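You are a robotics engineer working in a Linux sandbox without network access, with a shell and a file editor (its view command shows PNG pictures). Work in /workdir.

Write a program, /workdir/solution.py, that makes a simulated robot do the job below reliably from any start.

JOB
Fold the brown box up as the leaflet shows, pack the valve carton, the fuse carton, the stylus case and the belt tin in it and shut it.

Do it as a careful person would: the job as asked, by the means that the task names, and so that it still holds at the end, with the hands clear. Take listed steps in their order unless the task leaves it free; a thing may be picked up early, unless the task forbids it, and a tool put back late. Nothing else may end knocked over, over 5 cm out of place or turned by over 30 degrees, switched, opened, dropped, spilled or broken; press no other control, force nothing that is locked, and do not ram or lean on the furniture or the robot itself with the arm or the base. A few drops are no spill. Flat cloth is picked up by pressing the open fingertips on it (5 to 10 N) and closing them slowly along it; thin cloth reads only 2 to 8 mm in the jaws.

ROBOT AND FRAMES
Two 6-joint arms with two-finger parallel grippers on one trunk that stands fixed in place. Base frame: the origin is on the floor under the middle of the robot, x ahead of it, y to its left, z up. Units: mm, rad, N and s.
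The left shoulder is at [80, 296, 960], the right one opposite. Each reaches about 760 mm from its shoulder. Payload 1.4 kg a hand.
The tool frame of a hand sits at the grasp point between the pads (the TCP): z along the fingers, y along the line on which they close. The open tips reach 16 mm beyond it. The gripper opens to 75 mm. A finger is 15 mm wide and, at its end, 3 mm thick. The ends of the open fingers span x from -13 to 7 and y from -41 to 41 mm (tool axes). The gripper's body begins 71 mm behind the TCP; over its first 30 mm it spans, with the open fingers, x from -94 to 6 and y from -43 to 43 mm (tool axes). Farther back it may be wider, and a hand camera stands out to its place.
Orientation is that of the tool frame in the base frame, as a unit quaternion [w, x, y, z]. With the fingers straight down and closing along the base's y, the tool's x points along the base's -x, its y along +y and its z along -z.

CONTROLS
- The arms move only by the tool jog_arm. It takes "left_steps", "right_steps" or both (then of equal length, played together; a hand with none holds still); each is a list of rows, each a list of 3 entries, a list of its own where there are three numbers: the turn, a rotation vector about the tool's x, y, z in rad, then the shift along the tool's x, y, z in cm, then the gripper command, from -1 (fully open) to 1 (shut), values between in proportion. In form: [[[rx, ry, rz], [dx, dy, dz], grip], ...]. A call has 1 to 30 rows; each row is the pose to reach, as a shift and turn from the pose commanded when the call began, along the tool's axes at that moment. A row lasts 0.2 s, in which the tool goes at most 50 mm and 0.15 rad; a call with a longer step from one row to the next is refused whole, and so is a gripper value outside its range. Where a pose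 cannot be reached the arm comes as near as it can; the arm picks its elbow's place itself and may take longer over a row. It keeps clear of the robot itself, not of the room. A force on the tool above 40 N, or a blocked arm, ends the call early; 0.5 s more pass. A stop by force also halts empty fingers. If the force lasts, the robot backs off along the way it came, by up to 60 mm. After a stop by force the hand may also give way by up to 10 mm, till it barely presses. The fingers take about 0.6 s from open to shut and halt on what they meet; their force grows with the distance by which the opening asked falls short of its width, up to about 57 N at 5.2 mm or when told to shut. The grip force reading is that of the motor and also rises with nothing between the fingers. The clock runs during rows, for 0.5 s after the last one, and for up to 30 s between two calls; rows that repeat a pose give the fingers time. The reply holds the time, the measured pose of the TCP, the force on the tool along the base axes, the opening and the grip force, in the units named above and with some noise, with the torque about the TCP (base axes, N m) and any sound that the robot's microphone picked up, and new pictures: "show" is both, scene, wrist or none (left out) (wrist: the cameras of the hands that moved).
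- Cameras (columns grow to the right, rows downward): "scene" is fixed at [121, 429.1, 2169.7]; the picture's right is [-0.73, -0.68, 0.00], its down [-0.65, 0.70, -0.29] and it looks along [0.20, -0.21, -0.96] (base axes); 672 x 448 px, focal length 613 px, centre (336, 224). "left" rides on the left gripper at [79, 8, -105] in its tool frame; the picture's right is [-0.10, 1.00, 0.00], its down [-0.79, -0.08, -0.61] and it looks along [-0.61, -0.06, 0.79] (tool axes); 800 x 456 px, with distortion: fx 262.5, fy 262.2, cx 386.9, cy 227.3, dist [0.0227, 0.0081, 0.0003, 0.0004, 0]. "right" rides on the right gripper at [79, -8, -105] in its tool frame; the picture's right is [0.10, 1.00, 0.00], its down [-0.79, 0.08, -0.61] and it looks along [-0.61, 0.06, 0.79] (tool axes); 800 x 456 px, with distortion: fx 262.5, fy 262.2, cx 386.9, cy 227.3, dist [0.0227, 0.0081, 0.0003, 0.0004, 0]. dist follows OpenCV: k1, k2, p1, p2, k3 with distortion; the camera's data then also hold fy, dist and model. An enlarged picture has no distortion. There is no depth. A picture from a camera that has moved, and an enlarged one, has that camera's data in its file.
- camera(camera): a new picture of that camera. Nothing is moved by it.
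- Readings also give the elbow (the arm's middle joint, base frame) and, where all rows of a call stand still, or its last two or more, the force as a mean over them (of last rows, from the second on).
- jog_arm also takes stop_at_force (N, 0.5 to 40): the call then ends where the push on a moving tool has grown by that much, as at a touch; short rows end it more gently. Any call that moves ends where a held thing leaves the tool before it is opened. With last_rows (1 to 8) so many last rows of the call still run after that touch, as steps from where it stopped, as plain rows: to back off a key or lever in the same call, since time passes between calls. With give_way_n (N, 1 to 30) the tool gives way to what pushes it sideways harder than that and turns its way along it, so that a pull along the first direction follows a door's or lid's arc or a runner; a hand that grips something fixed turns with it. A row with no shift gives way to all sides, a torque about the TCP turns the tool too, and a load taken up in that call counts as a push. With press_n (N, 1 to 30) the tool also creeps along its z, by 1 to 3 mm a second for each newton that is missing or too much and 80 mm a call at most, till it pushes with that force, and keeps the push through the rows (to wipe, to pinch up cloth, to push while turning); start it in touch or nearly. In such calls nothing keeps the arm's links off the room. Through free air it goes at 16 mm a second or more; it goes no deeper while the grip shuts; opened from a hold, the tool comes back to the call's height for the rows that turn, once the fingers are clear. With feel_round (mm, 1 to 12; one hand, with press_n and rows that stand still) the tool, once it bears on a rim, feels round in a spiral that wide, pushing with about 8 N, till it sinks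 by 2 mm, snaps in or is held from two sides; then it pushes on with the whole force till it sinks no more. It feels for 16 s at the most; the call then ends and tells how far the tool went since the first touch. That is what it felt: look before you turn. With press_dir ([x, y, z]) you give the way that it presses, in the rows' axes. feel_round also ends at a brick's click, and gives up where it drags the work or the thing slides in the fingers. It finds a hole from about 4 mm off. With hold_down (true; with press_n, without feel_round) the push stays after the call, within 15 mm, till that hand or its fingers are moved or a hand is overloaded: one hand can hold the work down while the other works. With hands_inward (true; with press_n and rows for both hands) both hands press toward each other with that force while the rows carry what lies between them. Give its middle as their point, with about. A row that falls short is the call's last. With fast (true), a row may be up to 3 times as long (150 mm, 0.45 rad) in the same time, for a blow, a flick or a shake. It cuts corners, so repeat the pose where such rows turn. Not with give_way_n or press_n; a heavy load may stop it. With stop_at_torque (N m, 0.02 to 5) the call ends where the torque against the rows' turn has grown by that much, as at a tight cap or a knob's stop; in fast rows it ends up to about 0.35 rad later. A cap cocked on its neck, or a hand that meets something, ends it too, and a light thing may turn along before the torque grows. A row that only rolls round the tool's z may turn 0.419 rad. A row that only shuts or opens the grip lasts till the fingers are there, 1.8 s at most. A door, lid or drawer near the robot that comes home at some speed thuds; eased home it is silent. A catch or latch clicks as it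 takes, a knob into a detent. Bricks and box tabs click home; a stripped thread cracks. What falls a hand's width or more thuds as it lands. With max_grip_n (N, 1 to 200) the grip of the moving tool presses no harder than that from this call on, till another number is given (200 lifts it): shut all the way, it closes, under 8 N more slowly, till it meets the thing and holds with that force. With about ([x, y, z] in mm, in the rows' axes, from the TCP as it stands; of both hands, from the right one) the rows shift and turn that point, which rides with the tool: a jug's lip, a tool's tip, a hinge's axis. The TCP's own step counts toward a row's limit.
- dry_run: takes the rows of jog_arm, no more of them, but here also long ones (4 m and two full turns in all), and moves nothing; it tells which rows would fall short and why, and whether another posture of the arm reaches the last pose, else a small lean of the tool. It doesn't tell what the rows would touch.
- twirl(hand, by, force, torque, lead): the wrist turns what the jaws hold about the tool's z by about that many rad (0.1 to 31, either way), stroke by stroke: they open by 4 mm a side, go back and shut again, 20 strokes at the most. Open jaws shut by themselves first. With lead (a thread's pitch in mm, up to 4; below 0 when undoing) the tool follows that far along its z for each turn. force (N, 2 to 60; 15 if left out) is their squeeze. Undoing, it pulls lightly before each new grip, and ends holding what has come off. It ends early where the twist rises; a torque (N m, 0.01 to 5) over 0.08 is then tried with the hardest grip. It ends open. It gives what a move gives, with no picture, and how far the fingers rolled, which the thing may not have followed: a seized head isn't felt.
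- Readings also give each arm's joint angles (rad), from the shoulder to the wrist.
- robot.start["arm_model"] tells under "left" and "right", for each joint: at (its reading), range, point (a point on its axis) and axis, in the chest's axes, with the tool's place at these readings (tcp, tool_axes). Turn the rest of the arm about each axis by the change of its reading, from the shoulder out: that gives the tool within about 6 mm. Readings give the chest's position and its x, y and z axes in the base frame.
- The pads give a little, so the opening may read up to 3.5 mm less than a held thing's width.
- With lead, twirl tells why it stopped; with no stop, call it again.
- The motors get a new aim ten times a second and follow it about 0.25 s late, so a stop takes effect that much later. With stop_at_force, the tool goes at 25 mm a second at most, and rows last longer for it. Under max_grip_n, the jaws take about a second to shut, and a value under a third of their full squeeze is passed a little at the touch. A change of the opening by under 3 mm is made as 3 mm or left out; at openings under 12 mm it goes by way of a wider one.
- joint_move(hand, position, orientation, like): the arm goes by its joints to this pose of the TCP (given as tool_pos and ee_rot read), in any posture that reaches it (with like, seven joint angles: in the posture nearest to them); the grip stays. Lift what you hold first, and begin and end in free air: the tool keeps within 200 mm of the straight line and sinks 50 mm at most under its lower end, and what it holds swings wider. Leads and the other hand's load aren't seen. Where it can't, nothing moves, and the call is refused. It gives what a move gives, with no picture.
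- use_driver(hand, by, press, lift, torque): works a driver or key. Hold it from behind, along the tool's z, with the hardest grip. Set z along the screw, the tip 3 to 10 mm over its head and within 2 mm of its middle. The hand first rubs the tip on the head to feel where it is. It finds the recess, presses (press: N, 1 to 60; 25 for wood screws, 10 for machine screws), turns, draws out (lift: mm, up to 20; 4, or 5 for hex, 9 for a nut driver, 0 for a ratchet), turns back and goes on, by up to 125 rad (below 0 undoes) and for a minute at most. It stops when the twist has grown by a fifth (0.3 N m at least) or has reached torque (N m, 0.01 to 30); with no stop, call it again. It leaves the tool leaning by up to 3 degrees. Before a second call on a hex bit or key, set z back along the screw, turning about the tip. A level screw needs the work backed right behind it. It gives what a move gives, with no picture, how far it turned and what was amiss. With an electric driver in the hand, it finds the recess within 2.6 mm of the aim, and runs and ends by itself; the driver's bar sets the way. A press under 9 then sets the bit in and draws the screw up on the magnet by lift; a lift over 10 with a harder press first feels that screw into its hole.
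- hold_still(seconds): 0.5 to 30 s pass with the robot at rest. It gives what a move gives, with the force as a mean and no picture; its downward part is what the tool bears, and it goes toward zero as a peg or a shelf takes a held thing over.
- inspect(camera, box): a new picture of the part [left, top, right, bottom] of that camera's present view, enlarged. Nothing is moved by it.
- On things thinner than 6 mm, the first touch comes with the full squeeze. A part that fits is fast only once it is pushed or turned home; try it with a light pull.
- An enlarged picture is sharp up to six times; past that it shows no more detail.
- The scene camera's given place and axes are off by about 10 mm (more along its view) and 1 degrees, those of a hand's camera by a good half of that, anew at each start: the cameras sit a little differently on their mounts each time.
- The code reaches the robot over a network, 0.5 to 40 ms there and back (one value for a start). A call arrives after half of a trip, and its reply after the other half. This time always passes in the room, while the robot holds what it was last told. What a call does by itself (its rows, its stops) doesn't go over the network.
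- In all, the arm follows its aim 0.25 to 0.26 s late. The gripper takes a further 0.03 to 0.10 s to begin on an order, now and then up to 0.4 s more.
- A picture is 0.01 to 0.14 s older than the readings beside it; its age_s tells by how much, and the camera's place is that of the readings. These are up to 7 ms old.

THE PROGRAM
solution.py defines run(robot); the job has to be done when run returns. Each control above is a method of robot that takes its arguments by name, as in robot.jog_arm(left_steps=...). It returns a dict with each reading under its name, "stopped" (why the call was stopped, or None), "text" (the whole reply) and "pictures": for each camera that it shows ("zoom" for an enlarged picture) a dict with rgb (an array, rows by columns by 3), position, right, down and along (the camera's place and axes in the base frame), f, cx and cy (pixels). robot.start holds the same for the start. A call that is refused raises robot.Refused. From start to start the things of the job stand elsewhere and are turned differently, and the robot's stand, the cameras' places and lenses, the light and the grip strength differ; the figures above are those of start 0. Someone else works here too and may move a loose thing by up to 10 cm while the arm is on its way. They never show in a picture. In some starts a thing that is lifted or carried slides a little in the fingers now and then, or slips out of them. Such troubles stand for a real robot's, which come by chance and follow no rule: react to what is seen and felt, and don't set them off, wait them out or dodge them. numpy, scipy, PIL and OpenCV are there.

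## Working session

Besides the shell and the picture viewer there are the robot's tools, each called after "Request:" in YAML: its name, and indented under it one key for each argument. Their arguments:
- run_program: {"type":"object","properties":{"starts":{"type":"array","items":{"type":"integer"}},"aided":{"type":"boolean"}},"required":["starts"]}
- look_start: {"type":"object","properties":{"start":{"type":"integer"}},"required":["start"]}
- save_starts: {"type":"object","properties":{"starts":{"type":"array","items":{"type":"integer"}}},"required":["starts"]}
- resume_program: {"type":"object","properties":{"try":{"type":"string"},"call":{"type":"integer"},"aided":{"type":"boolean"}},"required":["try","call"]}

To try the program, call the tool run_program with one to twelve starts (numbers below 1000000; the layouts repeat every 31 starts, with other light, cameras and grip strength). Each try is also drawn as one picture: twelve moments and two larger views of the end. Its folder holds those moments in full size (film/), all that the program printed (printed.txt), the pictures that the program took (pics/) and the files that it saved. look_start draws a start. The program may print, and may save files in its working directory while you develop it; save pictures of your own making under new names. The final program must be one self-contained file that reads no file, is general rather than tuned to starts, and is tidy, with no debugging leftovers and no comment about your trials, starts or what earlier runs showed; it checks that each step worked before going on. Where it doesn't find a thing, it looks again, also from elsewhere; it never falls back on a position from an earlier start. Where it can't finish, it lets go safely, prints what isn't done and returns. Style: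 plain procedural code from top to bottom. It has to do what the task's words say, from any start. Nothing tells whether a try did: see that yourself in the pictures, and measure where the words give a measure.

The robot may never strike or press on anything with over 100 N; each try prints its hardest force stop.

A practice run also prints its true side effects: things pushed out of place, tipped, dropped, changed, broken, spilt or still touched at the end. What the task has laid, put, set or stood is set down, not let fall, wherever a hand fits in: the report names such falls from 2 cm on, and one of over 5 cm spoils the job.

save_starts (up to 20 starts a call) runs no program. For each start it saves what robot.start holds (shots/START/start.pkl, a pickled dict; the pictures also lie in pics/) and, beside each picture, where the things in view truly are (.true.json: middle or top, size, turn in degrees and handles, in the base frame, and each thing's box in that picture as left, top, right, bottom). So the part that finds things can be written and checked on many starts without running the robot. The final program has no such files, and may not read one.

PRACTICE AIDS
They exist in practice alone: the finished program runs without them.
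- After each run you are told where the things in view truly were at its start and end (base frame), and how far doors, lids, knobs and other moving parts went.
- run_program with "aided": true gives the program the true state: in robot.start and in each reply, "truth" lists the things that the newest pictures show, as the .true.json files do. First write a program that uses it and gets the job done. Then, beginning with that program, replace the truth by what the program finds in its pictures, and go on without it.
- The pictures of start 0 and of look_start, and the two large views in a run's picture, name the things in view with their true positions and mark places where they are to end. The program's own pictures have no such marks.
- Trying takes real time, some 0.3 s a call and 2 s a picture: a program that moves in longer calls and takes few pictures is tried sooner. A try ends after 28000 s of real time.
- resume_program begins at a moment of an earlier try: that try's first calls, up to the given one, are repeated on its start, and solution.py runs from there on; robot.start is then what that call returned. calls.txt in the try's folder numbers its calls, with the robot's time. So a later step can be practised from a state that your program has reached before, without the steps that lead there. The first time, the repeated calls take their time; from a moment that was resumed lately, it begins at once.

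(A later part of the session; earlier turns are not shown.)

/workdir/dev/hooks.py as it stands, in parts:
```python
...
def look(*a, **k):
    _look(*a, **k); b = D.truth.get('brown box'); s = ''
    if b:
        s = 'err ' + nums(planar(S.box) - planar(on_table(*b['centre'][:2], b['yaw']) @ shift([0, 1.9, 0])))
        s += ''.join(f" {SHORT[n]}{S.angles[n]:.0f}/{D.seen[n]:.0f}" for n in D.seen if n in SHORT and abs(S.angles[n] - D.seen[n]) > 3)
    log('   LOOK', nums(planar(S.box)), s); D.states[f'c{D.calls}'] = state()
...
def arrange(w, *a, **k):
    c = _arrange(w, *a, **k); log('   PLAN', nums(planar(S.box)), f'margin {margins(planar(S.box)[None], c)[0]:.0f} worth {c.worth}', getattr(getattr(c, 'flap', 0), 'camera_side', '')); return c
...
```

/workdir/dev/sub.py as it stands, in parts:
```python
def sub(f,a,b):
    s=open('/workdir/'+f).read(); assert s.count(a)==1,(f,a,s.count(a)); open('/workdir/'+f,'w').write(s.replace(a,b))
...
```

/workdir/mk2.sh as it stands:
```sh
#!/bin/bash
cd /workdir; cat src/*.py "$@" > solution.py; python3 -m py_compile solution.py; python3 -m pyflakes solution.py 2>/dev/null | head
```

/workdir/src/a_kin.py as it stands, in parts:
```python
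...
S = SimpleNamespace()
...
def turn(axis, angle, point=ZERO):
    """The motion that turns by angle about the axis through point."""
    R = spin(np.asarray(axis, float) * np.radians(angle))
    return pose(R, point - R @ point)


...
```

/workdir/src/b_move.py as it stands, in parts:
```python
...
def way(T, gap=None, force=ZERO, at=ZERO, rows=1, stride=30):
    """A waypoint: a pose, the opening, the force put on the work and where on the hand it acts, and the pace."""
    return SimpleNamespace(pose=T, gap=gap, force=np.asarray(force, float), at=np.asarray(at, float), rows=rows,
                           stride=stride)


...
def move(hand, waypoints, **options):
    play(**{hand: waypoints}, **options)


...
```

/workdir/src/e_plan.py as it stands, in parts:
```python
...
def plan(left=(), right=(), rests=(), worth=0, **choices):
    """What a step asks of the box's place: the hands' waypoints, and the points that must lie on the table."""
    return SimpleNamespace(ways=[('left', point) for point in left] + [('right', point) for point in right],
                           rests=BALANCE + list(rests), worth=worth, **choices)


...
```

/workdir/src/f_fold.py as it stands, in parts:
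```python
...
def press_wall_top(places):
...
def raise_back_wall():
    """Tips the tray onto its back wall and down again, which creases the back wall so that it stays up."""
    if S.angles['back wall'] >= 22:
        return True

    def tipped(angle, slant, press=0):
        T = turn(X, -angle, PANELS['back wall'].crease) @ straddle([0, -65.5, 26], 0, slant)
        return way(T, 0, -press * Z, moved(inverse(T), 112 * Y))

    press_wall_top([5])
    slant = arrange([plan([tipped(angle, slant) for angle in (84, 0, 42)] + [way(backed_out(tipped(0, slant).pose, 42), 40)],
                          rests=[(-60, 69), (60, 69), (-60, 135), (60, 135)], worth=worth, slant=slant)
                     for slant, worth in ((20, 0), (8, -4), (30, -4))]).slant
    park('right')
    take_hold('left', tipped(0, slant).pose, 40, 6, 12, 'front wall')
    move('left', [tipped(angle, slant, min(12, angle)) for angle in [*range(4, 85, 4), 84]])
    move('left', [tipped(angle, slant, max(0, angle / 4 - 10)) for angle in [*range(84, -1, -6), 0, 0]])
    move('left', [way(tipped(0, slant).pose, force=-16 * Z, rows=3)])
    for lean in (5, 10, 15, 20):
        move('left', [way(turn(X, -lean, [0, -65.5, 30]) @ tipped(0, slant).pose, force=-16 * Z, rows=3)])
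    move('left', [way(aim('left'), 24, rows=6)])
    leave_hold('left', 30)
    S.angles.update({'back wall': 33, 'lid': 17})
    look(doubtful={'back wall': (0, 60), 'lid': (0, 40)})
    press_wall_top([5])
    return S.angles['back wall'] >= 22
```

```bash
cd /workdir; cat src/g_things.py src/h_pack.py src/i_shut.py; cat dev/hooks.py dev/lg.sh dev/sub.py dev/mkres.py
```

```text
# ---------------------------------------------------------------- finding the things to be packed

BOARD, FLOOR = 10.0, 2.8


def rising(value, low, high):
    return np.clip((value - low) / (high - low), 0, 1)


def blueness(r, g, b):
    return rising((b - np.maximum(r, g)) / b, 0.08, 0.22)


def greenness(r, g, b):
    return rising((g - np.maximum(r, b)) / g, 0.06, 0.2)


def redness(r, g, b):
    return rising((r - 3 * g + 2 * b) / r, 0.1, 0.35) * rising(1 - b / r, 0.1, 0.25)


def yellowness(r, g, b):
    """Told against the wood and the card round it, since bright light makes these yellowish too."""
    yellow = g / r - 0.3 * b / g
    ground = np.clip(np.median(np.r_[yellow[(b < 0.87 * g) & (g < r)], 0.6]), 0.56, 0.72)
    return rising(yellow - ground, 0.06, 0.13) * rising(b / g, 0.98, 0.92) * rising(g / r, 1.28, 1.18)


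def thing(length, width, height, hue=None, spot=None):
    """spot is where it goes in the box, with its length along the box's y."""
    return SimpleNamespace(length=length, width=width, height=height, hue=hue, spot=spot, round=length == width)


THINGS = {'valve carton': thing(68, 24, 24, blueness, (-54, 0)), 'fuse carton': thing(68, 24, 24, greenness, (54, 0)),
          'stylus case': thing(42, 30, 20, redness, (0, -24)), 'belt tin': thing(47, 47, 19, yellowness, (0, 32))}


def from_above(view, middle, height, reach, cell):
    """The level plane at that height round middle as the view shows it: colours against the mat's, and where it shows."""
    x, y = np.mgrid[-reach:reach + 1:cell, -reach:reach + 1:cell]
    cells = np.dstack([x + middle[0], y + middle[1], 0.0 * x + TABLE + height])
    pixels = project(view, moved(inverse(view.pose), cells)).astype('f4')
    colours = (cv2.remap(cv2.GaussianBlur(view.rgb, (0, 0), 0.6), pixels, None, cv2.INTER_LINEAR) + 6) / S.grey[view.hand]
    steep = unit(view.pose[:3, 3] - cells)[..., 2] > 0.45
    return cells, colours.astype('f4'), (lookup(view.room, pixels) > 3) & steep


def outside_of(item, x, y):
    """How far points, given along and across a thing, lie outside its outline."""
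    if item.round:
        return np.hypot(x, y) - item.length / 2 + 0.5
    return np.maximum(abs(x) - item.length / 2, abs(y) - item.width / 2)


def pattern(item, yaw, eye):
    """Weights for a thing's top and against what lies round it, as seen from eye, given from the middle of the top."""
    x, y = np.mgrid[-60:61, -60:61].astype('f4')
    levels = [(x + (x - eye[0]) * depth / eye[2], y + (y - eye[1]) * depth / eye[2]) for depth in np.linspace(0, item.height, 5)]
    outside = np.array([outside_of(item, u * cos(yaw) + v * sin(yaw), v * cos(yaw) - u * sin(yaw)) for u, v in levels])
    rim, core, ring = (outside[0] > -4) & (outside[0] < 0), outside[0] <= -4, (outside.min(0) > 0.5) & (outside.min(0) < 7)
    return (0.6 * rim / rim.sum() + 0.4 * core / core.sum() - 1.6 * ring / ring.sum()).astype('f4')


def level_under(view, place):
    """How high what a thing stands on is: the box's floor, the board, or the table; None on the coloured mat beyond."""
    if (abs(moved(inverse(S.box), [*place[:2], TABLE])[:2]) < [95, 68]).all():
        return FLOOR
    cells, colours, shows = from_above(view, place, BOARD, 60, 3)
    r, g, b = colours[shows & (np.linalg.norm(cells - place, axis=2) > 44)].T
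    if len(r) < 650 or np.mean(g > 1.1 * np.maximum(r, b)) > 0.2:
        return None
    return BOARD if np.mean(r > 1.25 * b) > 0.3 else 0.0


def match_thing(view, item, place, level):
    """How well a thing near place matches the view at best, and the pose of its underside then."""
    cells, colours, shows = from_above(view, place, level + item.height, 88, 1)
    palest = colours.min(2)
    white = rising(palest / np.median(palest[shows]), 1.25, 1.5) * rising(palest / colours.max(2), 0.62, 0.75)
    likeness = np.where(shows, np.maximum(item.hue(*colours.transpose(2, 0, 1)), white), 0.3).astype('f4')
    best = (-np.inf, place, 0)
    for turns in ([0], [0]) if item.round else (range(0, 180, 10), range(-8, 9, 2)):
        _, middle, first = best
        best = (-np.inf, middle, first)
        for yaw in first + np.array(turns):
            scores = cv2.matchTemplate(likeness, pattern(item, yaw, view.pose[:3, 3] - [*middle[:2], cells[0, 0, 2]]), cv2.TM_CCORR)
            if scores.max() > best[0]:
                best = (scores.max(), cells[60:, 60:][np.unravel_index(scores.argmax(), scores.shape)], yaw)
    return best[0], raised(on_table(*best[1][:2], best[2]), level)


def sightings(view, item, middle, reach):
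    """Each place round middle where the thing seems to be, as how well it matches and the pose of its underside."""
    cells, colours, shows = from_above(view, middle, BOARD + item.height, reach, 2)
    hue, found = (item.hue(*colours.transpose(2, 0, 1)) * shows).astype('f4'), []
    stands_out = cv2.GaussianBlur(hue, (0, 0), 5) - cv2.GaussianBlur(hue, (0, 0), 20)
    while stands_out.max() > 0.22 and len(found) < 5:
        place = cells[np.unravel_index(stands_out.argmax(), hue.shape)]
        stands_out[np.linalg.norm(cells - place, axis=2) < 40] = 0
        level = level_under(view, place)
        if level is None:
            continue
        score, T = match_thing(view, item, place, level)
        if not item.round and score < match_thing(view, thing(39, 39, 30, item.hue), place, level)[0]:
            score = 0
        found.append((score, T))
    return found


# ---------------------------------------------------------------- packing

GRIP_HEIGHT, HOVER = 7.0, 55.0
LOOKOUTS = [((450, -180), 0, 240), ((520, -130), 50, 170), ((380, -150), -50, 170), ((540, -280), -40, 170),
            ((360, -290), 40, 170), ((420, 20), 0, 230)]


def spot_thing(view, name, middle, reach):
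    """Notes where the thing lies, if the view shows it."""
    score, T = max(sightings(view, THINGS[name], middle, reach), key=lambda sighting: sighting[0], default=(0, None))
    if score > 0.5:
        S.places[name] = T
    return score > 0.5


def search_for(name):
    """Looks for a thing round where it was last seen, and then over the board and the box from several places."""
    near = [(S.places.pop(name)[:2, 3], 0, 170)] if name in S.places else []
    for middle, roll, height in near + LOOKOUTS + [(S.box[:2, 3], 0, 200)]:
        T = viewpoint('right', np.r_[middle, TABLE], roll, height=max(height, clear_height()))
        if T is not None:
            travel('right', T, OPEN, frame=WORLD)
            view = view_of(snapshot('right'))
            for other in THINGS:
                if other not in S.places and other not in S.packed:
                    spot_thing(view, other, middle, 280)
            if name in S.places:
                return
    raise Setback(f'the {name} was not found')


def grip_margin(name, T, gap):
    """The margin, of reach and of room, that the open hand has when it comes down to T."""
    corners = moved(T, np.vstack(hand_parts(gap)[:3] + [CAMERA]))
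    margins_ = [200 * (joints_for('right', raised(T, height))[1] - 0.02) for height in (0, HOVER)]
    margins_.append(min(lookup(S.from_leaflet, map_cell(corners)).min() - 12, AMPLE))
    low = moved(T, [(x, sign * (gap / 2 + 5), -12) for x in (-18, -6, 6) for sign in (-1, 1)])
    for other, place in [*S.places.items(), *((other, S.box @ T) for other, T in S.packed.items())]:
        if other != name:
            margins_.append(4 * outside_of(THINGS[other], *moved(inverse(place), low)[:, :2].T).min())
    if min(margins_) > -10:
        margins_.append(4 * room_round(inverse(S.box) @ T, gap))
    return min(margins_)


def choose_grip(name, gap, liked):
    """The best pose for the hand across the thing, given in the thing's frame, and its slant."""
    best = (-np.inf,)
    for lean, slant in sorted(((lean, slant) for lean in (0, -10, 10, -20, 20) for slant in (0, 14, 28, -12)), key=lambda pair: abs(pair[0])):
        cost = 0.8 * abs(lean) + 0.25 * abs(slant - liked) + 8 * (abs(slant - liked) > 15)
        for side in range(0, 360, 30 if THINGS[name].round else 180):
            if best[0] < AMPLE - cost:
                T = slanted(hand_pose([0, 0, GRIP_HEIGHT + 0.25 * abs(lean)], side, lean, side + 90), slant)
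                margin = grip_margin(name, S.places[name] @ T, gap)
                best = max(best, (margin - cost - 50 * (margin < 1), margin, slant, T), key=lambda option: option[0])
    if best[1] < -5:
        raise Setback(f'the {name} lies where the hand cannot take it')
    return best[3], best[2]


def pick_up(name, liked):
    """Hovers over the thing until a picture shows it right under the hand, and takes it; gives the hand's slant."""
    item = THINGS[name]
    gap = item.width + 22
    for _ in range(5):
        if name not in S.places:
            search_for(name)
        before, (grip, slant) = S.places[name], choose_grip(name, gap, liked)
        travel('right', raised(before @ grip, HOVER), OPEN, 85, WORLD)
        if not spot_thing(view_of(snapshot('right')), name, before[:2, 3], 130):
            search_for(name)
            continue
        x, y, yaw = planar(inverse(before) @ S.places[name])
        yaw = 0 if item.round else (yaw + 90) % 180 - 90
        if np.hypot(x, y) < 14 and abs(yaw) < 15:
            T = raised(before @ shift([x, y, 0]) @ turn(Z, yaw) @ grip, S.places[name][2, 3] - before[2, 3])
            move('right', [way(raised(T, 35), gap, rows=3), way(raised(T, 24), rows=2), way(T, stride=8), way(T)], frame=WORLD)
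            S.carrying = T
            clamp('right', item.width - 5, item.width + 4, name)
            return slant
    raise Setback(f'the {name} was not where it had been seen')


def carry_to(goal, height):
    """Takes what the right hand holds to above goal: low, and at that height only near the box's walls."""
    def lifted(T):
        apart = (abs(moved(inverse(S.box), T[:3, 3])[:2]) - [97, 69]).max()
        return eased('right', raised(T, TABLE + np.interp(apart, [50, 90], [height, height - 18]) - T[2, 3]))

    first, last = (joints_for('right', lifted(T))[0] for T in (S.aim['right'].pose, goal))
    count = int(abs(last - first).max() / 0.09) + 1
    path = [lifted(tips_at('right', first + (last - first) * k / count)) for k in range(count + 1)]
    move('right', [way(path[0], stride=12)] + [way(T, stride=22) for T in path[1:]] + [way(path[-1])], frame=WORLD)


def set_down(T):
    """Lowers what the right hand holds until it bears on what is under it, and lets go of it."""
    move('right', [way(raised(T, 14), stride=12), way(raised(T, -3), stride=4), way(raised(T, -3))], frame=WORLD)
    S.carrying = None
    let_go('right', opening('right') + 14)
    move('right', [way(raised(T, 22), stride=10), way(eased('right', raised(T, HOVER + 8)), stride=15)], frame=WORLD)


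def placing(name, slant):
    """The hand over a thing's spot, its camera toward the front, slanted no more than the front wall allows."""
    x, y = THINGS[name].spot
    return slanted(hand_pose([x, y, FLOOR + GRIP_HEIGHT], 270), min(slant, 40 + y / 2))


def pack(name):
    """Puts one thing in its spot in the box, and makes sure by a picture that it lies there."""
    wanted = [other for other in THINGS if other not in S.packed]
    wish = arrange([plan(right=[way(raised(placing(other, slant), up), 40) for other in wanted for up in (0, 55)],
                         rests=[(x, y) for x in (-54, 54) for y in (-30, 30)], worth=worth, slant=slant)
                    for slant, worth in ((14, 0), (28, -5), (38, -12))])
    park('left')
    item, slant = THINGS[name], pick_up(name, wish.slant)
    T = placing(name, wish.slant)
    for _ in range(3):
        goal = S.box @ T
        carry_to(goal, 70 + item.length / 2 * abs(sin(slant - wish.slant)))
        if not see_box(view_of(snapshot('right')), [({}, {})]):
            raise Setback('the box was not made out from above it')
        if np.linalg.norm((S.box @ T - goal)[:3, 3]) < 12:
            break
    move('right', [way(raised(T, aim('right')[2, 3] - T[2, 3]), rows=2)])
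    set_down(S.box @ T)
    set_jaws('right', OPEN, 2)
    S.places[name] = raised(S.box @ shift([*item.spot, 0]) @ turn(Z, 90), FLOOR)
    if not spot_thing(view_of(snapshot('right')), name, S.places[name][:2, 3], 130):
        search_for(name)
    x, y, yaw = planar(inverse(S.box) @ S.places[name])
    if np.hypot(x - item.spot[0], y - item.spot[1]) < 12 and (item.round or abs(cos(yaw)) < 0.4):
        S.packed[name] = inverse(S.box) @ S.places.pop(name)
    return name in S.packed


# ---------------------------------------------------------------- shutting the lid

LID_X = -10


def rearward(angle):
    return np.array([0, cos(angle), sin(angle)])


def on_lid(wall, lid, reach):
    """The point of the lid's outer face that lies reach from its crease."""
    return [LID_X, 69, HALF_CARD] + 48 * rearward(wall) + reach * rearward(wall + lid) - HALF_CARD * rearward(wall + lid + 90)


def behind_lid(wall, lid, reach, force=ZERO, gap=0, **pace):
    """The left hand's front finger behind the lid."""
    total = wall + lid
    tip = on_lid(wall, lid, reach) if total > 65 else on_lid(wall, lid, 129) - (129 - reach) * rearward(65)
    return fingertip(tip + 2.3 * cos(np.clip(total - 65, 0, 90)) * Y, -1, 35, gap, np.interp(total, [50, 120], [27, 14]), force, **pace)


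def astride_lid(lid, down, forward, **pace):
    """The left hand's front finger pressing the lid down, and its rear one holding the back wall up."""
    tip = on_lid(90, lid, 50)
    _, back, up = np.array([LID_X, 71.5, 38]) - tip
    point = fingertip(tip, -1, atan2(-up, back), np.hypot(back, up), 14, [0, -forward, -down], **pace)
    point.at = point.at * (down - forward) / (down + forward + 1e-6)
    return point


def shoehorn(y, z, push=0, down=0, **pace):
    """The right hand's shut fingers, whose rear face bears on the edge of the lid's flap."""
    return fingertip([LID_X, y, z], 1, -24, 0, 0, [0, push, -down], **pace)


def at_flap_edge(angle, push, **pace):
    _, y, z = on_lid(90, 64, 129) + 39.6 * rearward(154 + angle)
    return shoehorn(y - 2, max(57, z - 14), push, 0.22 * push, **pace)


def look_at_lid():
    upright = dict.fromkeys(('left back ear', 'right back ear'), 88)
    shut = {'back wall': 88, 'lid': 91, 'lid flap': 90, 'left lid wing': 90, 'right lid wing': 90, **upright}
    ajar = [({'back wall': wall, 'lid': lid, 'lid flap': 62}, {'lid': (lid - 20, lid + 20), 'lid flap': (30, 90)})
            for wall, lid in ((33, 20), (50, 35), (55, 55), (70, 55), (85, 62))]
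    look(guesses=[(shut, {})] + ajar)


def lid_is_shut():
    return S.angles['back wall'] > 80 and S.angles['back wall'] + S.angles['lid'] > 173


def shut_lid():
    """The left hand brings the lid over and presses it down while the right one guides its flap in behind the front wall."""
    if lid_is_shut():
        return True
    wall, lid = S.angles['back wall'], S.angles['lid']
    reach = np.interp(wall + lid, [50, 120], [105, 76])
    first = shift(22 * rearward(max(wall + lid, 90) - 90)) @ behind_lid(wall, lid, reach).pose
    arrange([plan([way(first, 0), way(backed_out(first, 50), 0), behind_lid(62, 24, 90), behind_lid(90, 30, 76), astride_lid(58, 0, 0), astride_lid(86, 0, 0)],
                  [on_wall_top(LID_X), way(raised(on_wall_top(LID_X).pose, 25), 0), shoehorn(-118, 75), shoehorn(-48, 38), shoehorn(-80, 100)],
                  [(LID_X, -69), (LID_X, 69)])])
    travel('left', backed_out(first, 50), 0)
    move('left', [way(first, stride=15)])
    T = on_wall_top(LID_X).pose
    travel('right', raised(T, 25), 0, 100)
    move('right', [way(raised(T, 8), rows=2), way(T, rows=3), on_wall_top(LID_X, 4, rows=2), on_wall_top(LID_X, 15, rows=5)])
    half = max(30, min(lid, 55))
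    move('left', [behind_lid(a, b, far, force * rearward(max(a + b, 65) + 100))
                  for a, b, far, force in ramp(14, (wall, 90), (lid, half), (reach, 76), (1.5, 2.6))])
    move('left', [behind_lid(90, b, far, force * rearward(way_), gap)
                  for b, far, force, way_, gap in ramp(10, (half, 58), (76, 50), (2.6, 4.2), (190 + half, 268), (0, 60))]
         + [astride_lid(58, 4.2, 0, rows=3)])
    move('right', [way(T, rows=4), way(raised(T, 7), rows=2), way(shift([0, -55, 14]) @ T, stride=15),
                   way(shift([0, -30, 0]) @ at_flap_edge(46, 0).pose, rows=2), way(shift([0, -16, 0]) @ at_flap_edge(46, 0).pose, rows=2)])
    tuck = list(zip(range(46, 95, 8), (1, 2, 3, 3.8, 4.4, 4.8, 5.2)))
    play([astride_lid(60, 4.2, 0.7 * push, rows=2) for _, push in tuck], [at_flap_edge(angle, push, rows=2) for angle, push in tuck])
    play([astride_lid(64, 5.5, 4, rows=4), astride_lid(70, 9, 4, rows=4)], [shoehorn(-49, 56, 5.5, rows=4), shoehorn(-48, 39, 5.5, rows=4)])
    play([astride_lid(76, 15, 3, rows=4), astride_lid(82, 19, 1, rows=4)], [shoehorn(-50, 39, 4, rows=4), shoehorn(-53, 42, 1, rows=4)])
    play([astride_lid(86, 16, 0, rows=4), astride_lid(90, 12, 3, rows=4)], [shoehorn(-62, 58, rows=4), shoehorn(-80, 100, rows=4)])
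    move('left', [way(aim('left'), rows=5), way(raised(aim('left'), 90), stride=10)])
    look_at_lid()
    return lid_is_shut()
# ======== development only
import pickle, time, traceback, sys, zlib, base64
np.set_printoptions(precision=0, suppress=True, linewidth=200)
D = SimpleNamespace(calls=0, truth={}, seen={}, t0=time.time(), step=-1, first=0, last=99, states={}, log=open('log.txt', 'w'), views=[], rows=0, tries=6)
SHORT = dict(zip(NAMES[1:], 'FW WT IW BW LID FL LS LB LF LW RS RB RF RW'.split()))
_ask, _run, _attempt, _look, _arrange, _calibrate, _table_picture, _match_box = ask, run, attempt, look, arrange, calibrate, table_picture, match_box
def log(*a): _print(*a, file=D.log, flush=True)
def nums(v): return '[' + ' '.join(f'{x:.0f}' for x in v) + ']'
def ask(control, **k):
    D.calls += 1
    r = _ask(control, **k); s = ''
    for t in r.get('truth', []):
        D.truth[t['name']] = t; n = t['name'][10:]
        if n in SHORT and abs(t['now'] - D.seen.get(n, 0)) > 1.5: D.seen[n] = t['now']; s += f" {SHORT[n]}{t['now']:.0f}"
        if n not in SHORT and 'centre' in t and t['name'] != 'brown box inside':
            c = np.r_[t['centre'], t.get('yaw', 0), t.get('tilt', 0)]
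            if abs(c - D.seen.get(t['name'], c if t['name'] != 'brown box' else 0)).max() > 1.5: s += f" {t['name'].split()[0]}{nums(c)}"; D.seen[t['name']] = c
            D.seen.setdefault(t['name'], c)
    names = [f for f in (sys._getframe(i).f_code.co_name for i in range(1, 8) if i < len(traceback.extract_stack())) if f not in ('ask', 'send', 'play', 'move', 'attempt', 'run', '<module>', '<listcomp>')]
    R = getattr(S, 'box', WORLD)[:3, :3].T
    for h in HANDS:
        if h + '_steps' in k: s = f" {h[0].upper()} d{nums(R @ (true_pose(h) - S.aim[h].pose)[:3, 3])} F{nums(R @ r[h + '_contact_force'])} g{opening(h)}/{squeeze(h):.0f}" + s
    if r.get('heard'): s += f" HEARD {r['heard']}"
    if r.get('stopped'): s += f" STOP {r['stopped'][:80]}"
    log(f"#{D.calls} {'<'.join(names[:2])}{s}")
    return r
def match_box(view, angles, doubtful, *a):
    fit = _match_box(view, angles, doubtful, *a)
    log(f'   fit match {fit.match:.2f} support {fit.support} doubt {fit.place_doubt:.1f}', {SHORT[n]: (round(fit.angles[n]), round(float(fit.doubt[n]), 1)) for n in doubtful})
    D.views.append((D.calls, view.pose, S.box, dict(angles), doubtful, {h: (true_pose(h), opening(h)) for h in HANDS}, dict(D.truth)))
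    return fit
def look(*a, **k):
    _look(*a, **k); b = D.truth.get('brown box'); s = ''
    if b:
        s = 'err ' + nums(planar(S.box) - planar(on_table(*b['centre'][:2], b['yaw']) @ shift([0, 1.9, 0])))
        s += ''.join(f" {SHORT[n]}{S.angles[n]:.0f}/{D.seen[n]:.0f}" for n in D.seen if n in SHORT and abs(S.angles[n] - D.seen[n]) > 3)
    log('   LOOK', nums(planar(S.box)), s); D.states[f'c{D.calls}'] = state()
_after = look_after_setback
def look_after_setback(*a):
    _after(*a); D.left -= 1
    if D.left <= 0: raise RuntimeError('dev: enough tries')
_print = print
def print(*a): log('   !!', *a); _print(*a)
def arrange(w, *a, **k):
    c = _arrange(w, *a, **k); log('   PLAN', nums(planar(S.box)), f'margin {margins(planar(S.box)[None], c)[0]:.0f} worth {c.worth}', getattr(getattr(c, 'flap', 0), 'camera_side', '')); return c
def state(): return zlib.compress(pickle.dumps(({k: v for k, v in vars(S).items() if k != 'robot' and k != 'reading'}, D.calls, D.seen, {k: v for k, v in S.reading.items() if k not in ('pictures', 'truth')})))
def attempt(what, *a):
    D.step += 1
    if not D.first <= D.step <= D.last: return True
    D.states[D.step] = state(); log(f'== {D.step} {what}'); c = D.calls
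    D.left = D.tries; D.name = a[0].__name__
    ok = _attempt(what, *a); D.states[D.step + 1] = state(); D.summary.append(f'{D.step}:{D.calls - c}' + ('' if ok else ' FAILED')); return ok
_spot_thing, _choose_grip = spot_thing, choose_grip
def spot_thing(view, name, *a):
    F = sightings(view, THINGS[name], *a); ok = _spot_thing(view, name, *a); t = D.truth.get(name); s = ''
    if ok and t: p = planar(S.places[name]); s = 'err ' + nums([*(p[:2] - t['centre'][:2]), S.places[name][2, 3] + THINGS[name].height / 2 - t['centre'][2], (p[2] - t.get('yaw', 0) + 90) % 180 - 90])
    log('   SPOT', name, [round(float(f[0]), 2) for f in F], nums(planar(S.places[name])) if ok else 'none', s); return ok
def choose_grip(name, gap, liked):
    T, slant = _choose_grip(name, gap, liked); log(f'   GRIP slant {slant} z {nums(100 * T[:3, 2])} margin {grip_margin(name, S.places[name] @ T, gap):.0f}'); return T, slant
def calibrate(shots, tips):
    D.cost = _calibrate(shots, tips); return D.cost
def table_picture(shots):
    c = _table_picture(shots); log('   CAL', len(shots), f'cost {D.cost:.0f}', *[S.errors[h].round(1).tolist() for h in HANDS]); np.save('map.npy', c.astype('f2')); return c
def run(robot):
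    D.summary = []
    try: _run(robot)
    except Exception: print(traceback.format_exc()[-900:] if 'dev: enough' not in traceback.format_exc()[-30:] else 'enough tries')
    pickle.dump((D.states, D.views), open('states.pkl', 'wb'))
    print(' '.join(D.summary), f'real {time.time()-D.t0:.0f}s cpu {time.process_time():.0f}s')
#!/bin/bash
# lg.sh RUN [from call] [to call]
f=$(ls -d /workdir/runs/$1*| head -1)/log.txt
awk -v a=${2:-0} -v b=${3:-99999} '/^#/{n=substr($1,2)+0} n>=a&&n<=b' $f | grep -v "travel<look\|travel<park\|snapshot\|travel<take_hold\|let_go\|get_clear" | sed 's/<roll_front_wall//; s/ F\[/F[/g' | cut -c1-170
def sub(f,a,b):
    s=open('/workdir/'+f).read(); assert s.count(a)==1,(f,a,s.count(a)); open('/workdir/'+f,'w').write(s.replace(a,b))
def span(f,a,b,new):
    s=open('/workdir/'+f).read(); i=s.index(a); j=s.index(b,i+1) if b else len(s); open('/workdir/'+f,'w').write(s[:i]+new+s[j:])
"""mkres.py RUN FIRST[:CALL] [LAST] [TRIES] [files]: solution.py that goes on from step FIRST of that run (or from the look at CALL)"""
import sys,pickle,zlib,base64,glob,os
run=glob.glob(f'/workdir/runs/{sys.argv[1]}*')[0];first,_,call=sys.argv[2].partition(':');first=int(first);last=int(sys.argv[3]) if len(sys.argv)>3 else 99
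tries=int(sys.argv[4]) if len(sys.argv)>4 else 6
blob=pickle.load(open(run+'/states.pkl','rb'))[0]['c'+call if call else first]
open('/workdir/dev/resume.py','w').write(f'''
_begin = begin
def begin(robot):
    st, D.calls, D.seen, S.reading = pickle.loads(zlib.decompress(base64.b64decode({base64.b64encode(blob)!r})))
    vars(S).update(st); S.robot = robot; D.first, D.last, D.tries = {first}, {last}, {tries}
    S.packed = dict(vars(S).get('packed', {{}})); vars(S).setdefault('places', {{}}); vars(S).setdefault('grey', {{h: np.array([157., 149, 129]) for h in HANDS}})
''')
os.system('/workdir/mk2.sh dev/hooks.py '+' '.join(sys.argv[5:])+' dev/resume.py');print('resume',os.path.basename(run),'call',pickle.loads(zlib.decompress(blob))[1])
```

```bash
cd /workdir; cat > /tmp/e.py <<'EOF'
exec(open('/workdir/dev/sub.py').read())
sub('src/f_fold.py',"""    press_wall_top([5])
    slant = arrange([plan([tipped(""","""    slant = arrange([plan([tipped(""")
sub('src/f_fold.py',"""    move('left', [way(tipped(0, slant).pose, force=-16 * Z, rows=3)])
    for lean in (5, 10, 15, 20):
        move('left', [way(turn(X, -lean, [0, -65.5, 30]) @ tipped(0, slant).pose, force=-16 * Z, rows=3)])
""","""    move('left', [way(turn(X, -lean, [0, -65.5, 30]) @ tipped(0, slant).pose, force=-16 * Z, rows=3) for lean in (0, 5, 10, 16, 16)])
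""")
sub('src/f_fold.py',"""    look(doubtful={'back wall': (0, 60), 'lid': (0, 40)})
    press_wall_top([5])
    return S.angles['back wall'] >= 22""","""    look(doubtful={'back wall': (0, 60), 'lid': (0, 40)})
    press_wall_top([5])
    return S.angles['back wall'] >= 22""")
EOF
python3 /tmp/e.py; ./mk2.sh dev/hooks.py; cat /tmp/p0.txt
```

```text
(no output)
```

Request:
run_program:
  starts: [0,3,12,14]
  aided: true

```text
start 0: the program ran to its end; ended at 1314 s after 555 calls; force stops 0; side effects: none; picture: runs/080_start0/film.png
truly, at the start (base frame, mm): brown box middle [520.0, 294.0, 741.0], turned 29.0 degrees; valve carton middle [431.0, -20.0, 762.0], turned -90.0 degrees; brown box inside top [519.0, 296.0, 743.0], turned 29.0 degrees; fuse carton middle [498.0, -52.0, 762.0], turned -105.0 degrees; stylus case middle [571.0, -24.0, 760.0], turned -84.0 degrees; belt tin middle [642.0, -62.0, 759.0], turned -96.0 degrees; brown box left side middle [414.0, 236.0, 741.0], turned to 0.0 degrees (shut 90.0, open 0.0); brown box left back ear middle [369.0, 317.0, 741.0], turned to 0.0 degrees (shut 90.0, open 0.0); brown box left front ear middle [460.0, 153.0, 741.0], turned to -0.0 degrees (shut 90.0, open 0.0); brown box back wall middle [474.0, 376.0, 741.0], turned to -0.0 degrees (shut 90.0, open 0.0); brown box left lid wing middle [334.0, 402.0, 741.0], turned to 0.0 degrees (shut 90.0, open 0.0); brown box front wall middle [565.0, 212.0, 741.0], turned to -0.0 degrees (shut 90.0, open 0.0); brown box wall top middle [578.0, 188.0, 741.0], turned to -0.0 degrees (shut 90.0, open 0.0); brown box inner wall middle [591.0, 165.0, 741.0], turned to -0.0 degrees (shut 90.0, open 0.0); brown box lid middle [432.0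, 453.0, 741.0], turned to -0.0 degrees (shut 90.0, open 0.0); brown box right side middle [625.0, 352.0, 741.0], turned to 0.0 degrees (shut 90.0, open 0.0)
truly, at the end (base frame, mm): brown box middle [431.0, 150.0, 741.0], turned -10.0 degrees; valve carton middle [379.0, 173.0, 755.0], turned -101.0 degrees; brown box inside top [431.0, 152.0, 743.0], turned -10.0 degrees; fuse carton middle [486.0, 155.0, 755.0], turned -101.0 degrees; stylus case middle [426.0, 140.0, 753.0], turned -95.0 degrees; belt tin middle [660.0, -66.0, 759.0], turned -125.0 degrees; brown box left lid wing middle [366.0, 307.0, 827.0], turned to 92.8 degrees (shut 90.0, open 0.0); brown box lid flap middle [465.0, 341.0, 879.0], turned to 53.5 degrees (shut 90.0, open 0.0); brown box lid middle [458.0, 302.0, 813.0], turned to 17.5 degrees (shut 90.0, open 0.0); brown box left back ear middle [374.0, 231.0, 766.0], turned to 82.7 degrees (shut 90.0, open 0.0); brown box left side middle [335.0, 167.0, 766.0], turned to 88.8 degrees (shut 90.0, open 0.0); brown box back wall middle [447.0, 239.0, 754.0], turned to 29.9 degrees (shut 90.0, open 0.0); brown box right lid wing middle [545.0, 275.0, 827.0], turned to 94.2 degrees (shut 90.0, open 0.0); brown box left front ear middle [352.0, 97.0, 766.0], turned to 89.6 degrees (shut 90.0, open 0.0); brown box right back ear middle [512.0, 206.0, 766.0], turned to 82.9 degrees (shut 90.0, open 0.0); brown box wall top middle [419.0, 85.0, 790.0], turned to 82.5 degrees (shut 90.0, open 0.0)
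truly, parts that move: brown box left side turns from 90 (shut) to 0 (open) degrees: 0 at the start, 0 to 136 on the way, 88.8 at the end; brown box left back ear turns from 90 (shut) to 0 (open) degrees: 0 at the start, -1.8 to 140.1 on the way, 82.7 at the end; brown box left front ear turns from 90 (shut) to 0 (open) degrees: -0 at the start, -1.8 to 139.2 on the way, 89.6 at the end; brown box back wall turns from 90 (shut) to 0 (open) degrees: -0 at the start, -0.9 to 85 on the way, 29.9 at the end; brown box left lid wing turns from 90 (shut) to 0 (open) degrees: 0 at the start, 0 to 168.7 on the way, 92.8 at the end; brown box front wall turns from 90 (shut) to 0 (open) degrees: -0 at the start, -3.3 to 91 on the way, 89.4 at the end; brown box wall top turns from 90 (shut) to 0 (open) degrees: -0 at the start, -0.1 to 96.9 on the way, 82.5 at the end; brown box inner wall turns from 90 (shut) to 0 (open) degrees: -0 at the start, -0 to 108.1 on the way, 96.5 at the end
While trying to pack the belt tin: the right hand did not get hold of the belt tin
While trying to pack the belt tin: the right hand did not get hold of the belt tin
While trying to pack the belt tin: the belt tin lies where the hand cannot take it
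While trying to pack the belt tin: the belt tin lies where the hand cannot take it
While trying to pack the belt tin: the belt tin lies where the hand cannot take it
While trying to pack the belt tin: the belt tin lies where the hand cannot take it
Not done: pack the belt tin; shut the lid.
0:38 1:33 2:42 3:59 4:61 5:47 6:4 7:48 8:61 9:22 10:23 11:24 12:12 13:14 14:61 FAILED real 1183s cpu 131s

start 3: the program ran to its end; ended at 1354 s after 616 calls; force stops 0; side effects: none; picture: runs/080_start3/film.png
truly, at the start (base frame, mm): brown box middle [390.0, 222.0, 741.0], turned -18.0 degrees; valve carton middle [357.0, -269.0, 762.0], turned 7.0 degrees; brown box inside top [391.0, 223.0, 743.0], turned -18.0 degrees; fuse carton middle [381.0, -198.0, 762.0], turned -8.0 degrees; stylus case middle [345.0, -129.0, 760.0], turned 13.0 degrees; belt tin middle [374.0, -53.0, 759.0], turned 1.0 degrees; brown box inner wall middle [345.0, 81.0, 741.0], turned to -0.0 degrees (shut 90.0, open 0.0); brown box wall top middle [353.0, 107.0, 741.0], turned to -0.0 degrees (shut 90.0, open 0.0); brown box front wall middle [362.0, 133.0, 741.0], turned to -0.0 degrees (shut 90.0, open 0.0); order board middle [365.0, -153.0, 745.0], turned 1.0 degrees; brown box left front ear middle [247.0, 169.0, 741.0], turned to -0.0 degrees (shut 90.0, open 0.0); brown box right front ear middle [476.0, 94.0, 741.0], turned to -0.0 degrees (shut 90.0, open 0.0); brown box left side middle [276.0, 259.0, 741.0], turned to 0.0 degrees (shut 90.0, open 0.0); brown box right side middle [505.0, 185.0, 741.0], turned to 0.0 degrees (shut 90.0, open 0.0); putty tin middle [520.0, -325.0, 757.0], turned -100.0 degrees; brown box back wall middle [419.0, 311.0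, 741.0], turned to -0.0 degrees (shut 90.0, open 0.0)
truly, at the end (base frame, mm): brown box middle [334.0, 102.0, 741.0], turned 4.0 degrees; valve carton middle [357.0, -269.0, 762.0], turned 7.0 degrees; brown box inside top [334.0, 104.0, 743.0], turned 4.0 degrees; fuse carton middle [381.0, -198.0, 762.0], turned -8.0 degrees; stylus case middle [345.0, -129.0, 760.0], turned 13.0 degrees; belt tin middle [374.0, -53.0, 759.0], turned 1.0 degrees; brown box lid flap middle [321.0, 293.0, 881.0], turned to 54.2 degrees (shut 90.0, open 0.0); brown box left lid wing middle [234.0, 237.0, 829.0], turned to 94.8 degrees (shut 90.0, open 0.0); brown box lid middle [324.0, 254.0, 814.0], turned to 16.7 degrees (shut 90.0, open 0.0); brown box right lid wing middle [415.0, 249.0, 829.0], turned to 93.4 degrees (shut 90.0, open 0.0); brown box left back ear middle [259.0, 166.0, 766.0], turned to 83.3 degrees (shut 90.0, open 0.0); brown box back wall middle [328.0, 191.0, 754.0], turned to 31.5 degrees (shut 90.0, open 0.0); brown box right back ear middle [399.0, 175.0, 766.0], turned to 83.3 degrees (shut 90.0, open 0.0); order board middle [365.0, -153.0, 745.0], turned 1.0 degrees; brown box left side middle [237.0, 96.0, 766.0], turned to 88.9 degrees (shut 90.0, open 0.0); putty tin middle [520.0, -325.0, 757.0], turned -100.0 degrees
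truly, parts that move: brown box inner wall turns from 90 (shut) to 0 (open) degrees: -0 at the start, -0 to 109.6 on the way, 96.3 at the end; brown box wall top turns from 90 (shut) to 0 (open) degrees: -0 at the start, -0.1 to 97.7 on the way, 82.8 at the end; brown box front wall turns from 90 (shut) to 0 (open) degrees: -0 at the start, -3.4 to 91.3 on the way, 89.4 at the end; brown box left front ear turns from 90 (shut) to 0 (open) degrees: -0 at the start, -2.6 to 139.7 on the way, 89.6 at the end; brown box right front ear turns from 90 (shut) to 0 (open) degrees: -0 at the start, -2 to 140.4 on the way, 89.6 at the end; brown box left side turns from 90 (shut) to 0 (open) degrees: 0 at the start, 0 to 136.9 on the way, 88.9 at the end; brown box right side turns from 90 (shut) to 0 (open) degrees: 0 at the start, 0 to 136.2 on the way, 89 at the end; brown box back wall turns from 90 (shut) to 0 (open) degrees: -0 at the start, -0.9 to 85.8 on the way, 31.5 at the end
While trying to find the box and measure the arms: a move ended early: row 3 (row 3: the arm would meet the robot's body; short by 5.0 mm and 0.14 rad)
While getting clear: a move ended early: row 1 (row 1: the arm would meet the robot's body; short by 15.0 mm and 0.0 rad)
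While getting clear: a move ended early: row 1 (row 1: the arm would meet the robot's body; short by 15.0 mm and 0.0 rad)
While getting clear: a move ended early: row 1 (row 1: the arm would meet the robot's body; short by 12.0 mm and 0.0 rad)
While trying to find the box and measure the arms: a move ended early: row 2 (row 2: the arm would meet the robot's body; short by 1.0 mm and 0.052 rad)
While getting clear: a move ended early: row 1 (row 1: the arm would meet the robot's body; short by 15.0 mm and 0.0 rad)
While getting clear: a move ended early: row 1 (row 1: the arm would meet the robot's body; short by 14.0 mm and 0.0 rad)
While getting clear: a move ended early: row 1 (row 1: the arm would meet the robot's body; short by 13.0 mm and 0.0 rad)
While trying to fold the left side up: the left hand did not get hold of the left side
While trying to pack the valve carton: the valve carton was not found
While trying to pack the valve carton: the valve carton was not found
While trying to pack the valve carton: the valve carton was not found
While trying to pack the valve carton: the valve carton was not found
While trying to pack the valve carton: the valve carton was not found
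While trying to pack the valve carton: the valve carton was not found
Not done: pack the valve carton; pack the fuse carton; pack the stylus case; pack the belt tin; shut the lid.
0:83 1:45 2:34 3:59 4:61 5:48 6:4 7:37 8:45 9:26 10:23 11:145 FAILED real 1193s cpu 121s

start 12: the program ran to its end; ended at 1189 s after 477 calls; force stops 0; side effects: none; picture: runs/080_start12/film.png
truly, at the start (base frame, mm): brown box middle [450.0, 280.0, 741.0], turned -3.0 degrees; valve carton middle [303.0, -31.0, 762.0], turned -87.0 degrees; brown box inside top [450.0, 282.0, 743.0], turned -3.0 degrees; fuse carton middle [371.0, -60.0, 762.0], turned -102.0 degrees; stylus case middle [443.0, -29.0, 760.0], turned -81.0 degrees; belt tin middle [517.0, -63.0, 759.0], turned -93.0 degrees; brown box left side middle [329.0, 286.0, 741.0], turned to 0.0 degrees (shut 90.0, open 0.0); brown box left front ear middle [325.0, 192.0, 741.0], turned to -0.0 degrees (shut 90.0, open 0.0); putty tin middle [520.0, -275.0, 757.0], turned -100.0 degrees; brown box left back ear middle [334.0, 379.0, 741.0], turned to 0.0 degrees (shut 90.0, open 0.0); brown box front wall middle [445.0, 187.0, 741.0], turned to -0.0 degrees (shut 90.0, open 0.0); brown box wall top middle [444.0, 160.0, 741.0], turned to -0.0 degrees (shut 90.0, open 0.0); brown box inner wall middle [442.0, 133.0, 741.0], turned to -0.0 degrees (shut 90.0, open 0.0); wooden case middle [625.0, -440.0, 755.0], turned -90.0 degrees; brown box back wall middle [454.0, 374.0, 741.0], turned to -0.0 degrees (shut 90.0, open 0.0); record brush middle [615.0, -275.0, 759.0], turned -8.0 degrees
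truly, at the end (base frame, mm): brown box middle [343.0, 180.0, 741.0], turned -11.0 degrees; brown box inside top [343.0, 182.0, 743.0], turned -11.0 degrees; brown box back wall middle [356.0, 249.0, 766.0], turned to 87.6 degrees (shut 90.0, open 0.0); brown box left lid wing middle [255.0, 202.0, 768.0], turned to 94.9 degrees (shut 90.0, open 0.0); brown box left side middle [248.0, 198.0, 766.0], turned to 89.7 degrees (shut 90.0, open 0.0); brown box lid middle [344.0, 187.0, 786.0], turned to 95.4 degrees (shut 90.0, open 0.0); brown box wall top middle [330.0, 115.0, 790.0], turned to 85.8 degrees (shut 90.0, open 0.0); brown box lid flap middle [332.0, 123.0, 763.0], turned to 83.3 degrees (shut 90.0, open 0.0); brown box inner wall middle [331.0, 119.0, 766.0], turned to 94.2 degrees (shut 90.0, open 0.0); brown box right lid wing middle [432.0, 168.0, 768.0], turned to 95.7 degrees (shut 90.0, open 0.0); brown box front wall middle [330.0, 112.0, 766.0], turned to 89.5 degrees (shut 90.0, open 0.0); brown box right side middle [438.0, 162.0, 766.0], turned to 89.7 degrees (shut 90.0, open 0.0); putty tin middle [520.0, -275.0, 757.0], turned -100.0 degrees; order board middle [417.0, -47.0, 745.0], turned -93.0 degrees; record brush middle [615.0, -275.0, 759.0], turned -8.0 degrees
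truly, parts that move: brown box left side turns from 90 (shut) to 0 (open) degrees: 0 at the start, 0 to 136.4 on the way, 89.7 at the end; brown box left front ear turns from 90 (shut) to 0 (open) degrees: -0 at the start, -2.2 to 139.3 on the way, 89.6 at the end; brown box left back ear turns from 90 (shut) to 0 (open) degrees: 0 at the start, -2.1 to 139.8 on the way, 89.4 at the end; brown box front wall turns from 90 (shut) to 0 (open) degrees: -0 at the start, -3.1 to 91.3 on the way, 89.5 at the end; brown box wall top turns from 90 (shut) to 0 (open) degrees: -0 at the start, -0.1 to 96.5 on the way, 85.8 at the end; brown box inner wall turns from 90 (shut) to 0 (open) degrees: -0 at the start, -0 to 109.1 on the way, 94.2 at the end; brown box back wall turns from 90 (shut) to 0 (open) degrees: -0 at the start, -0.9 to 90.6 on the way, 87.6 at the end; brown box left lid wing turns from 90 (shut) to 0 (open) degrees: 0 at the start, 0 to 170.4 on the way, 94.9 at the end
0:37 1:35 2:26 3:59 4:30 5:47 6:4 7:37 8:39 9:26 10:23 11:24 12:12 13:12 14:12 15:53 real 1090s cpu 111s

start 14: the program ran to its end; ended at 251 s after 135 calls; force stops 0; side effects: none; picture: runs/080_start14/film.png
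truly, at the start (base frame, mm): brown box middle [387.0, 265.0, 741.0], turned -10.0 degrees; valve carton middle [322.0, -25.0, 762.0], turned -101.0 degrees; brown box inside top [387.0, 267.0, 743.0], turned -10.0 degrees; fuse carton middle [382.0, -69.0, 762.0], turned -116.0 degrees; stylus case middle [459.0, -56.0, 760.0], turned -95.0 degrees; belt tin middle [522.0, -106.0, 759.0], turned -107.0 degrees; brown box left side middle [268.0, 286.0, 741.0], turned to 0.0 degrees (shut 90.0, open 0.0); brown box left front ear middle [251.0, 193.0, 741.0], turned to -0.0 degrees (shut 90.0, open 0.0); brown box front wall middle [370.0, 173.0, 741.0], turned to -0.0 degrees (shut 90.0, open 0.0); brown box wall top middle [365.0, 146.0, 741.0], turned to -0.0 degrees (shut 90.0, open 0.0); brown box inner wall middle [361.0, 120.0, 741.0], turned to -0.0 degrees (shut 90.0, open 0.0); brown box left back ear middle [285.0, 378.0, 741.0], turned to 0.0 degrees (shut 90.0, open 0.0); brown box back wall middle [404.0, 357.0, 741.0], turned to -0.0 degrees (shut 90.0, open 0.0); putty tin middle [520.0, -275.0, 757.0], turned -100.0 degrees; brown box right side middle [506.0, 243.0, 741.0], turned to 0.0 degrees (shut 90.0, open 0.0); brown box right front ear middle [489.0, 150.0, 741.0], turned to -0.0 degrees (shut 90.0, open 0.0)
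truly, at the end (base frame, mm): brown box middle [387.0, 265.0, 741.0], turned -10.0 degrees; valve carton middle [322.0, -25.0, 762.0], turned -101.0 degrees; brown box inside top [387.0, 267.0, 743.0], turned -10.0 degrees; fuse carton middle [382.0, -69.0, 762.0], turned -116.0 degrees; stylus case middle [459.0, -56.0, 760.0], turned -95.0 degrees; belt tin middle [522.0, -106.0, 759.0], turned -107.0 degrees; brown box left side middle [268.0, 286.0, 741.0], turned to 0.0 degrees (shut 90.0, open 0.0); brown box left back ear middle [285.0, 378.0, 741.0], turned to 0.0 degrees (shut 90.0, open 0.0); brown box left front ear middle [251.0, 193.0, 741.0], turned to -0.0 degrees (shut 90.0, open 0.0); brown box back wall middle [404.0, 357.0, 741.0], turned to -0.0 degrees (shut 90.0, open 0.0); brown box front wall middle [370.0, 173.0, 741.0], turned to -0.0 degrees (shut 90.0, open 0.0); brown box left lid wing middle [312.0, 466.0, 741.0], turned to 0.0 degrees (shut 90.0, open 0.0); brown box wall top middle [365.0, 146.0, 741.0], turned to -0.0 degrees (shut 90.0, open 0.0); brown box inner wall middle [361.0, 120.0, 741.0], turned to -0.0 degrees (shut 90.0, open 0.0); brown box lid middle [419.0, 443.0, 741.0], turned to -0.0 degrees (shut 90.0, open 0.0); brown box right side middle [506.0, 243.0, 741.0], turned to 0.0 degrees (shut 90.0, open 0.0)
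truly, parts that move: brown box left side turns from 90 (shut) to 0 (open) degrees: 0 at the start, 0 to 0 on the way, 0 at the end; brown box left front ear turns from 90 (shut) to 0 (open) degrees: -0 at the start, -0 to -0 on the way, -0 at the end; brown box front wall turns from 90 (shut) to 0 (open) degrees: -0 at the start, -0 to -0 on the way, -0 at the end; brown box wall top turns from 90 (shut) to 0 (open) degrees: -0 at the start, -0 to -0 on the way, -0 at the end; brown box inner wall turns from 90 (shut) to 0 (open) degrees: -0 at the start, -0 to -0 on the way, -0 at the end; brown box left back ear turns from 90 (shut) to 0 (open) degrees: 0 at the start, 0 to 0 on the way, 0 at the end; brown box back wall turns from 90 (shut) to 0 (open) degrees: -0 at the start, -0 to -0 on the way, -0 at the end; brown box right side turns from 90 (shut) to 0 (open) degrees: 0 at the start, 0 to 0 on the way, 0 at the end
meet the robot's body; short by 15.0 mm and 0.0 rad)
While getting clear: a move ended early: row 1 (row 1: the arm would meet the robot's body; short by 12.0 mm and 0.0 rad)
While trying to find the box and measure the arms: a move ended early: row 15 (row 15: the arm would meet the robot's body; short by 4.0 mm and 0.052 rad)
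While getting clear: a move ended early: row 1 (row 1: the arm would meet the robot's body; short by 13.0 mm and 0.0 rad)
While getting clear: a move ended early: row 1 (row 1: the arm would meet the robot's body; short by 15.0 mm and 0.0 rad)
While getting clear: a move ended early: row 1 (row 1: the arm would meet the robot's body; short by 12.0 mm and 0.0 rad)
While trying to find the box and measure the arms: a move ended early: row 15 (row 15: the arm would meet the robot's body; short by 4.0 mm and 0.035 rad)
While getting clear: a move ended early: row 1 (row 1: the arm would meet the robot's body; short by 15.0 mm and 0.0 rad)
While getting clear: a move ended early: row 1 (row 1: the arm would meet the robot's body; short by 15.0 mm and 0.0 rad)
While getting clear: a move ended early: row 1 (row 1: the arm would meet the robot's body; short by 11.0 mm and 0.0 rad)
While trying to find the box and measure the arms: a move ended early: row 15 (row 15: the arm would meet the robot's body; short by 4.0 mm and 0.052 rad)
While getting clear: a move ended early: row 1 (row 1: the arm would meet the robot's body; short by 14.0 mm and 0.0 rad)
While getting clear: a move ended early: row 1 (row 1: the arm would meet the robot's body; short by 15.0 mm and 0.0 rad)
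While getting clear: a move ended early: row 1 (row 1: the arm would meet the robot's body; short by 12.0 mm and 0.0 rad)
While getting clear: a move ended early: row 1 (row 1: the arm would meet the robot's body; short by 16.0 mm and 0.0 rad)
While getting clear: a move ended early: row 1 (row 1: the arm would meet the robot's body; short by 15.0 mm and 0.0 rad)
While getting clear: a move ended early: row 1 (row 1: the arm would meet the robot's body; short by 13.0 mm and 0.0 rad)
Not done: find the box and measure the arms; fold the left side up; fold the right side up; fold the ears in; raise the front wall; roll the front wall over the ears; lock the tabs; fold the left wing; fold the right wing; fold the lid's flap; raise the back wall; pack the valve carton; pack the fuse carton; pack the stylus case; pack the belt tin; shut the lid.
0:126 FAILED real 208s cpu 54s
```

```bash
cat /tmp/p0.txt
```

```text
0 | 26* 26 18*|19 25* 26*|26*|12*|12*v|26|26* 26 26* 26*|26* 26* 21* 26|26* 26v 18|26* 26* 26*|8*v g26/s28/l0|8v g26/s28/l0|20*v g26/s28/l-10|20v g26/s28/l-20|26  32s
Not done: roll the front wall over the ears; lock the tabs; fold the left wing; fold the right wing; fold the lid's flap; raise the back wall; pack the valve carton; pack the fuse carton; pack the stylus case; pack the belt tin; shut the lid.
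12 | 26 26 26*|26 25 26*|25*|17*|<roll the front wall over the ears: there is no room for the next step>  12s
14 | 26* 24 26*|26 25 26*|26*|24*|12*v|26|26* 26 26 26|26* 23v 26* 26|26 26 26|22 22* 26|26v g26/s28/l0|26v g26/s28/l0|26v g26/s28/l0|26v g26/s28/l0|22  26s
26 | 24* 23v 26*|14* 26* 26|6*|26*|11*|26|17 26* 18 26|26* 26v 26* 26|23 26 25|21 26*v 26|26* g26/s14/l0|26 g26/s14/l0|26 g26/s14/l0|26 g26/s14/l0|14  25s
1 | 26* 26 26*|26 25 26*|26*|26*|21*|26|26 19 26 26|26 23v 26* 26|26 26 26|22 26* 26|26v g26/s28/l0|26v g26/s28/l0|26 g26/s14/l0|26 g26/s14/l0|20  18s
6 | 26 26 26*|26 25 26*|26*|24*|12*v|26|26* 19 26 26|26 23v 26* 26|26 26 26|22 22* 26|26v g26/s28/l0|26v g26/s28/l0|26v g26/s28/l0|26v g26/s28/l0|22  19s
19 | 26* 26v 17*|26 26v 26|26*|26*|11*|26|17 26* 26 26|26* 23v 26* 26|26 26 26|22 22* 26|26v g26/s28/l0|26v g26/s28/l0|26v g26/s28/l0|26v g26/s28/l0|22  21s
4 | 26* 26 18*|19 25* 26*|19|20*|17*|26|17 26 26* 26*|26* 25* 19* 21|15 21 21|26* 26* 26|19*v g26/s28/l0|19v g26/s28/l0|25*v g26/s28/l0|25v g26/s28/l0|26  22s
10 | 26* 24 26*|26 20 26|26*|26*|21*|26|26 19 26 26|22 22v 26* 26|26 26 26|22 26* 26|26 g26/s14/l0|26 g26/s14/l0|26 g26/s14/l0|26 g26/s14/l0|26  17s
28 | 26 26 26*|26 25 17|26*|26*|19*v|26|26 26 18 26|26* 23v 26* 26|26 26 26|26 26* 26|24v g26/s28/l0|24v g26/s28/l0|26v g26/s28/l0|26v g26/s28/l0|26  25s
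```

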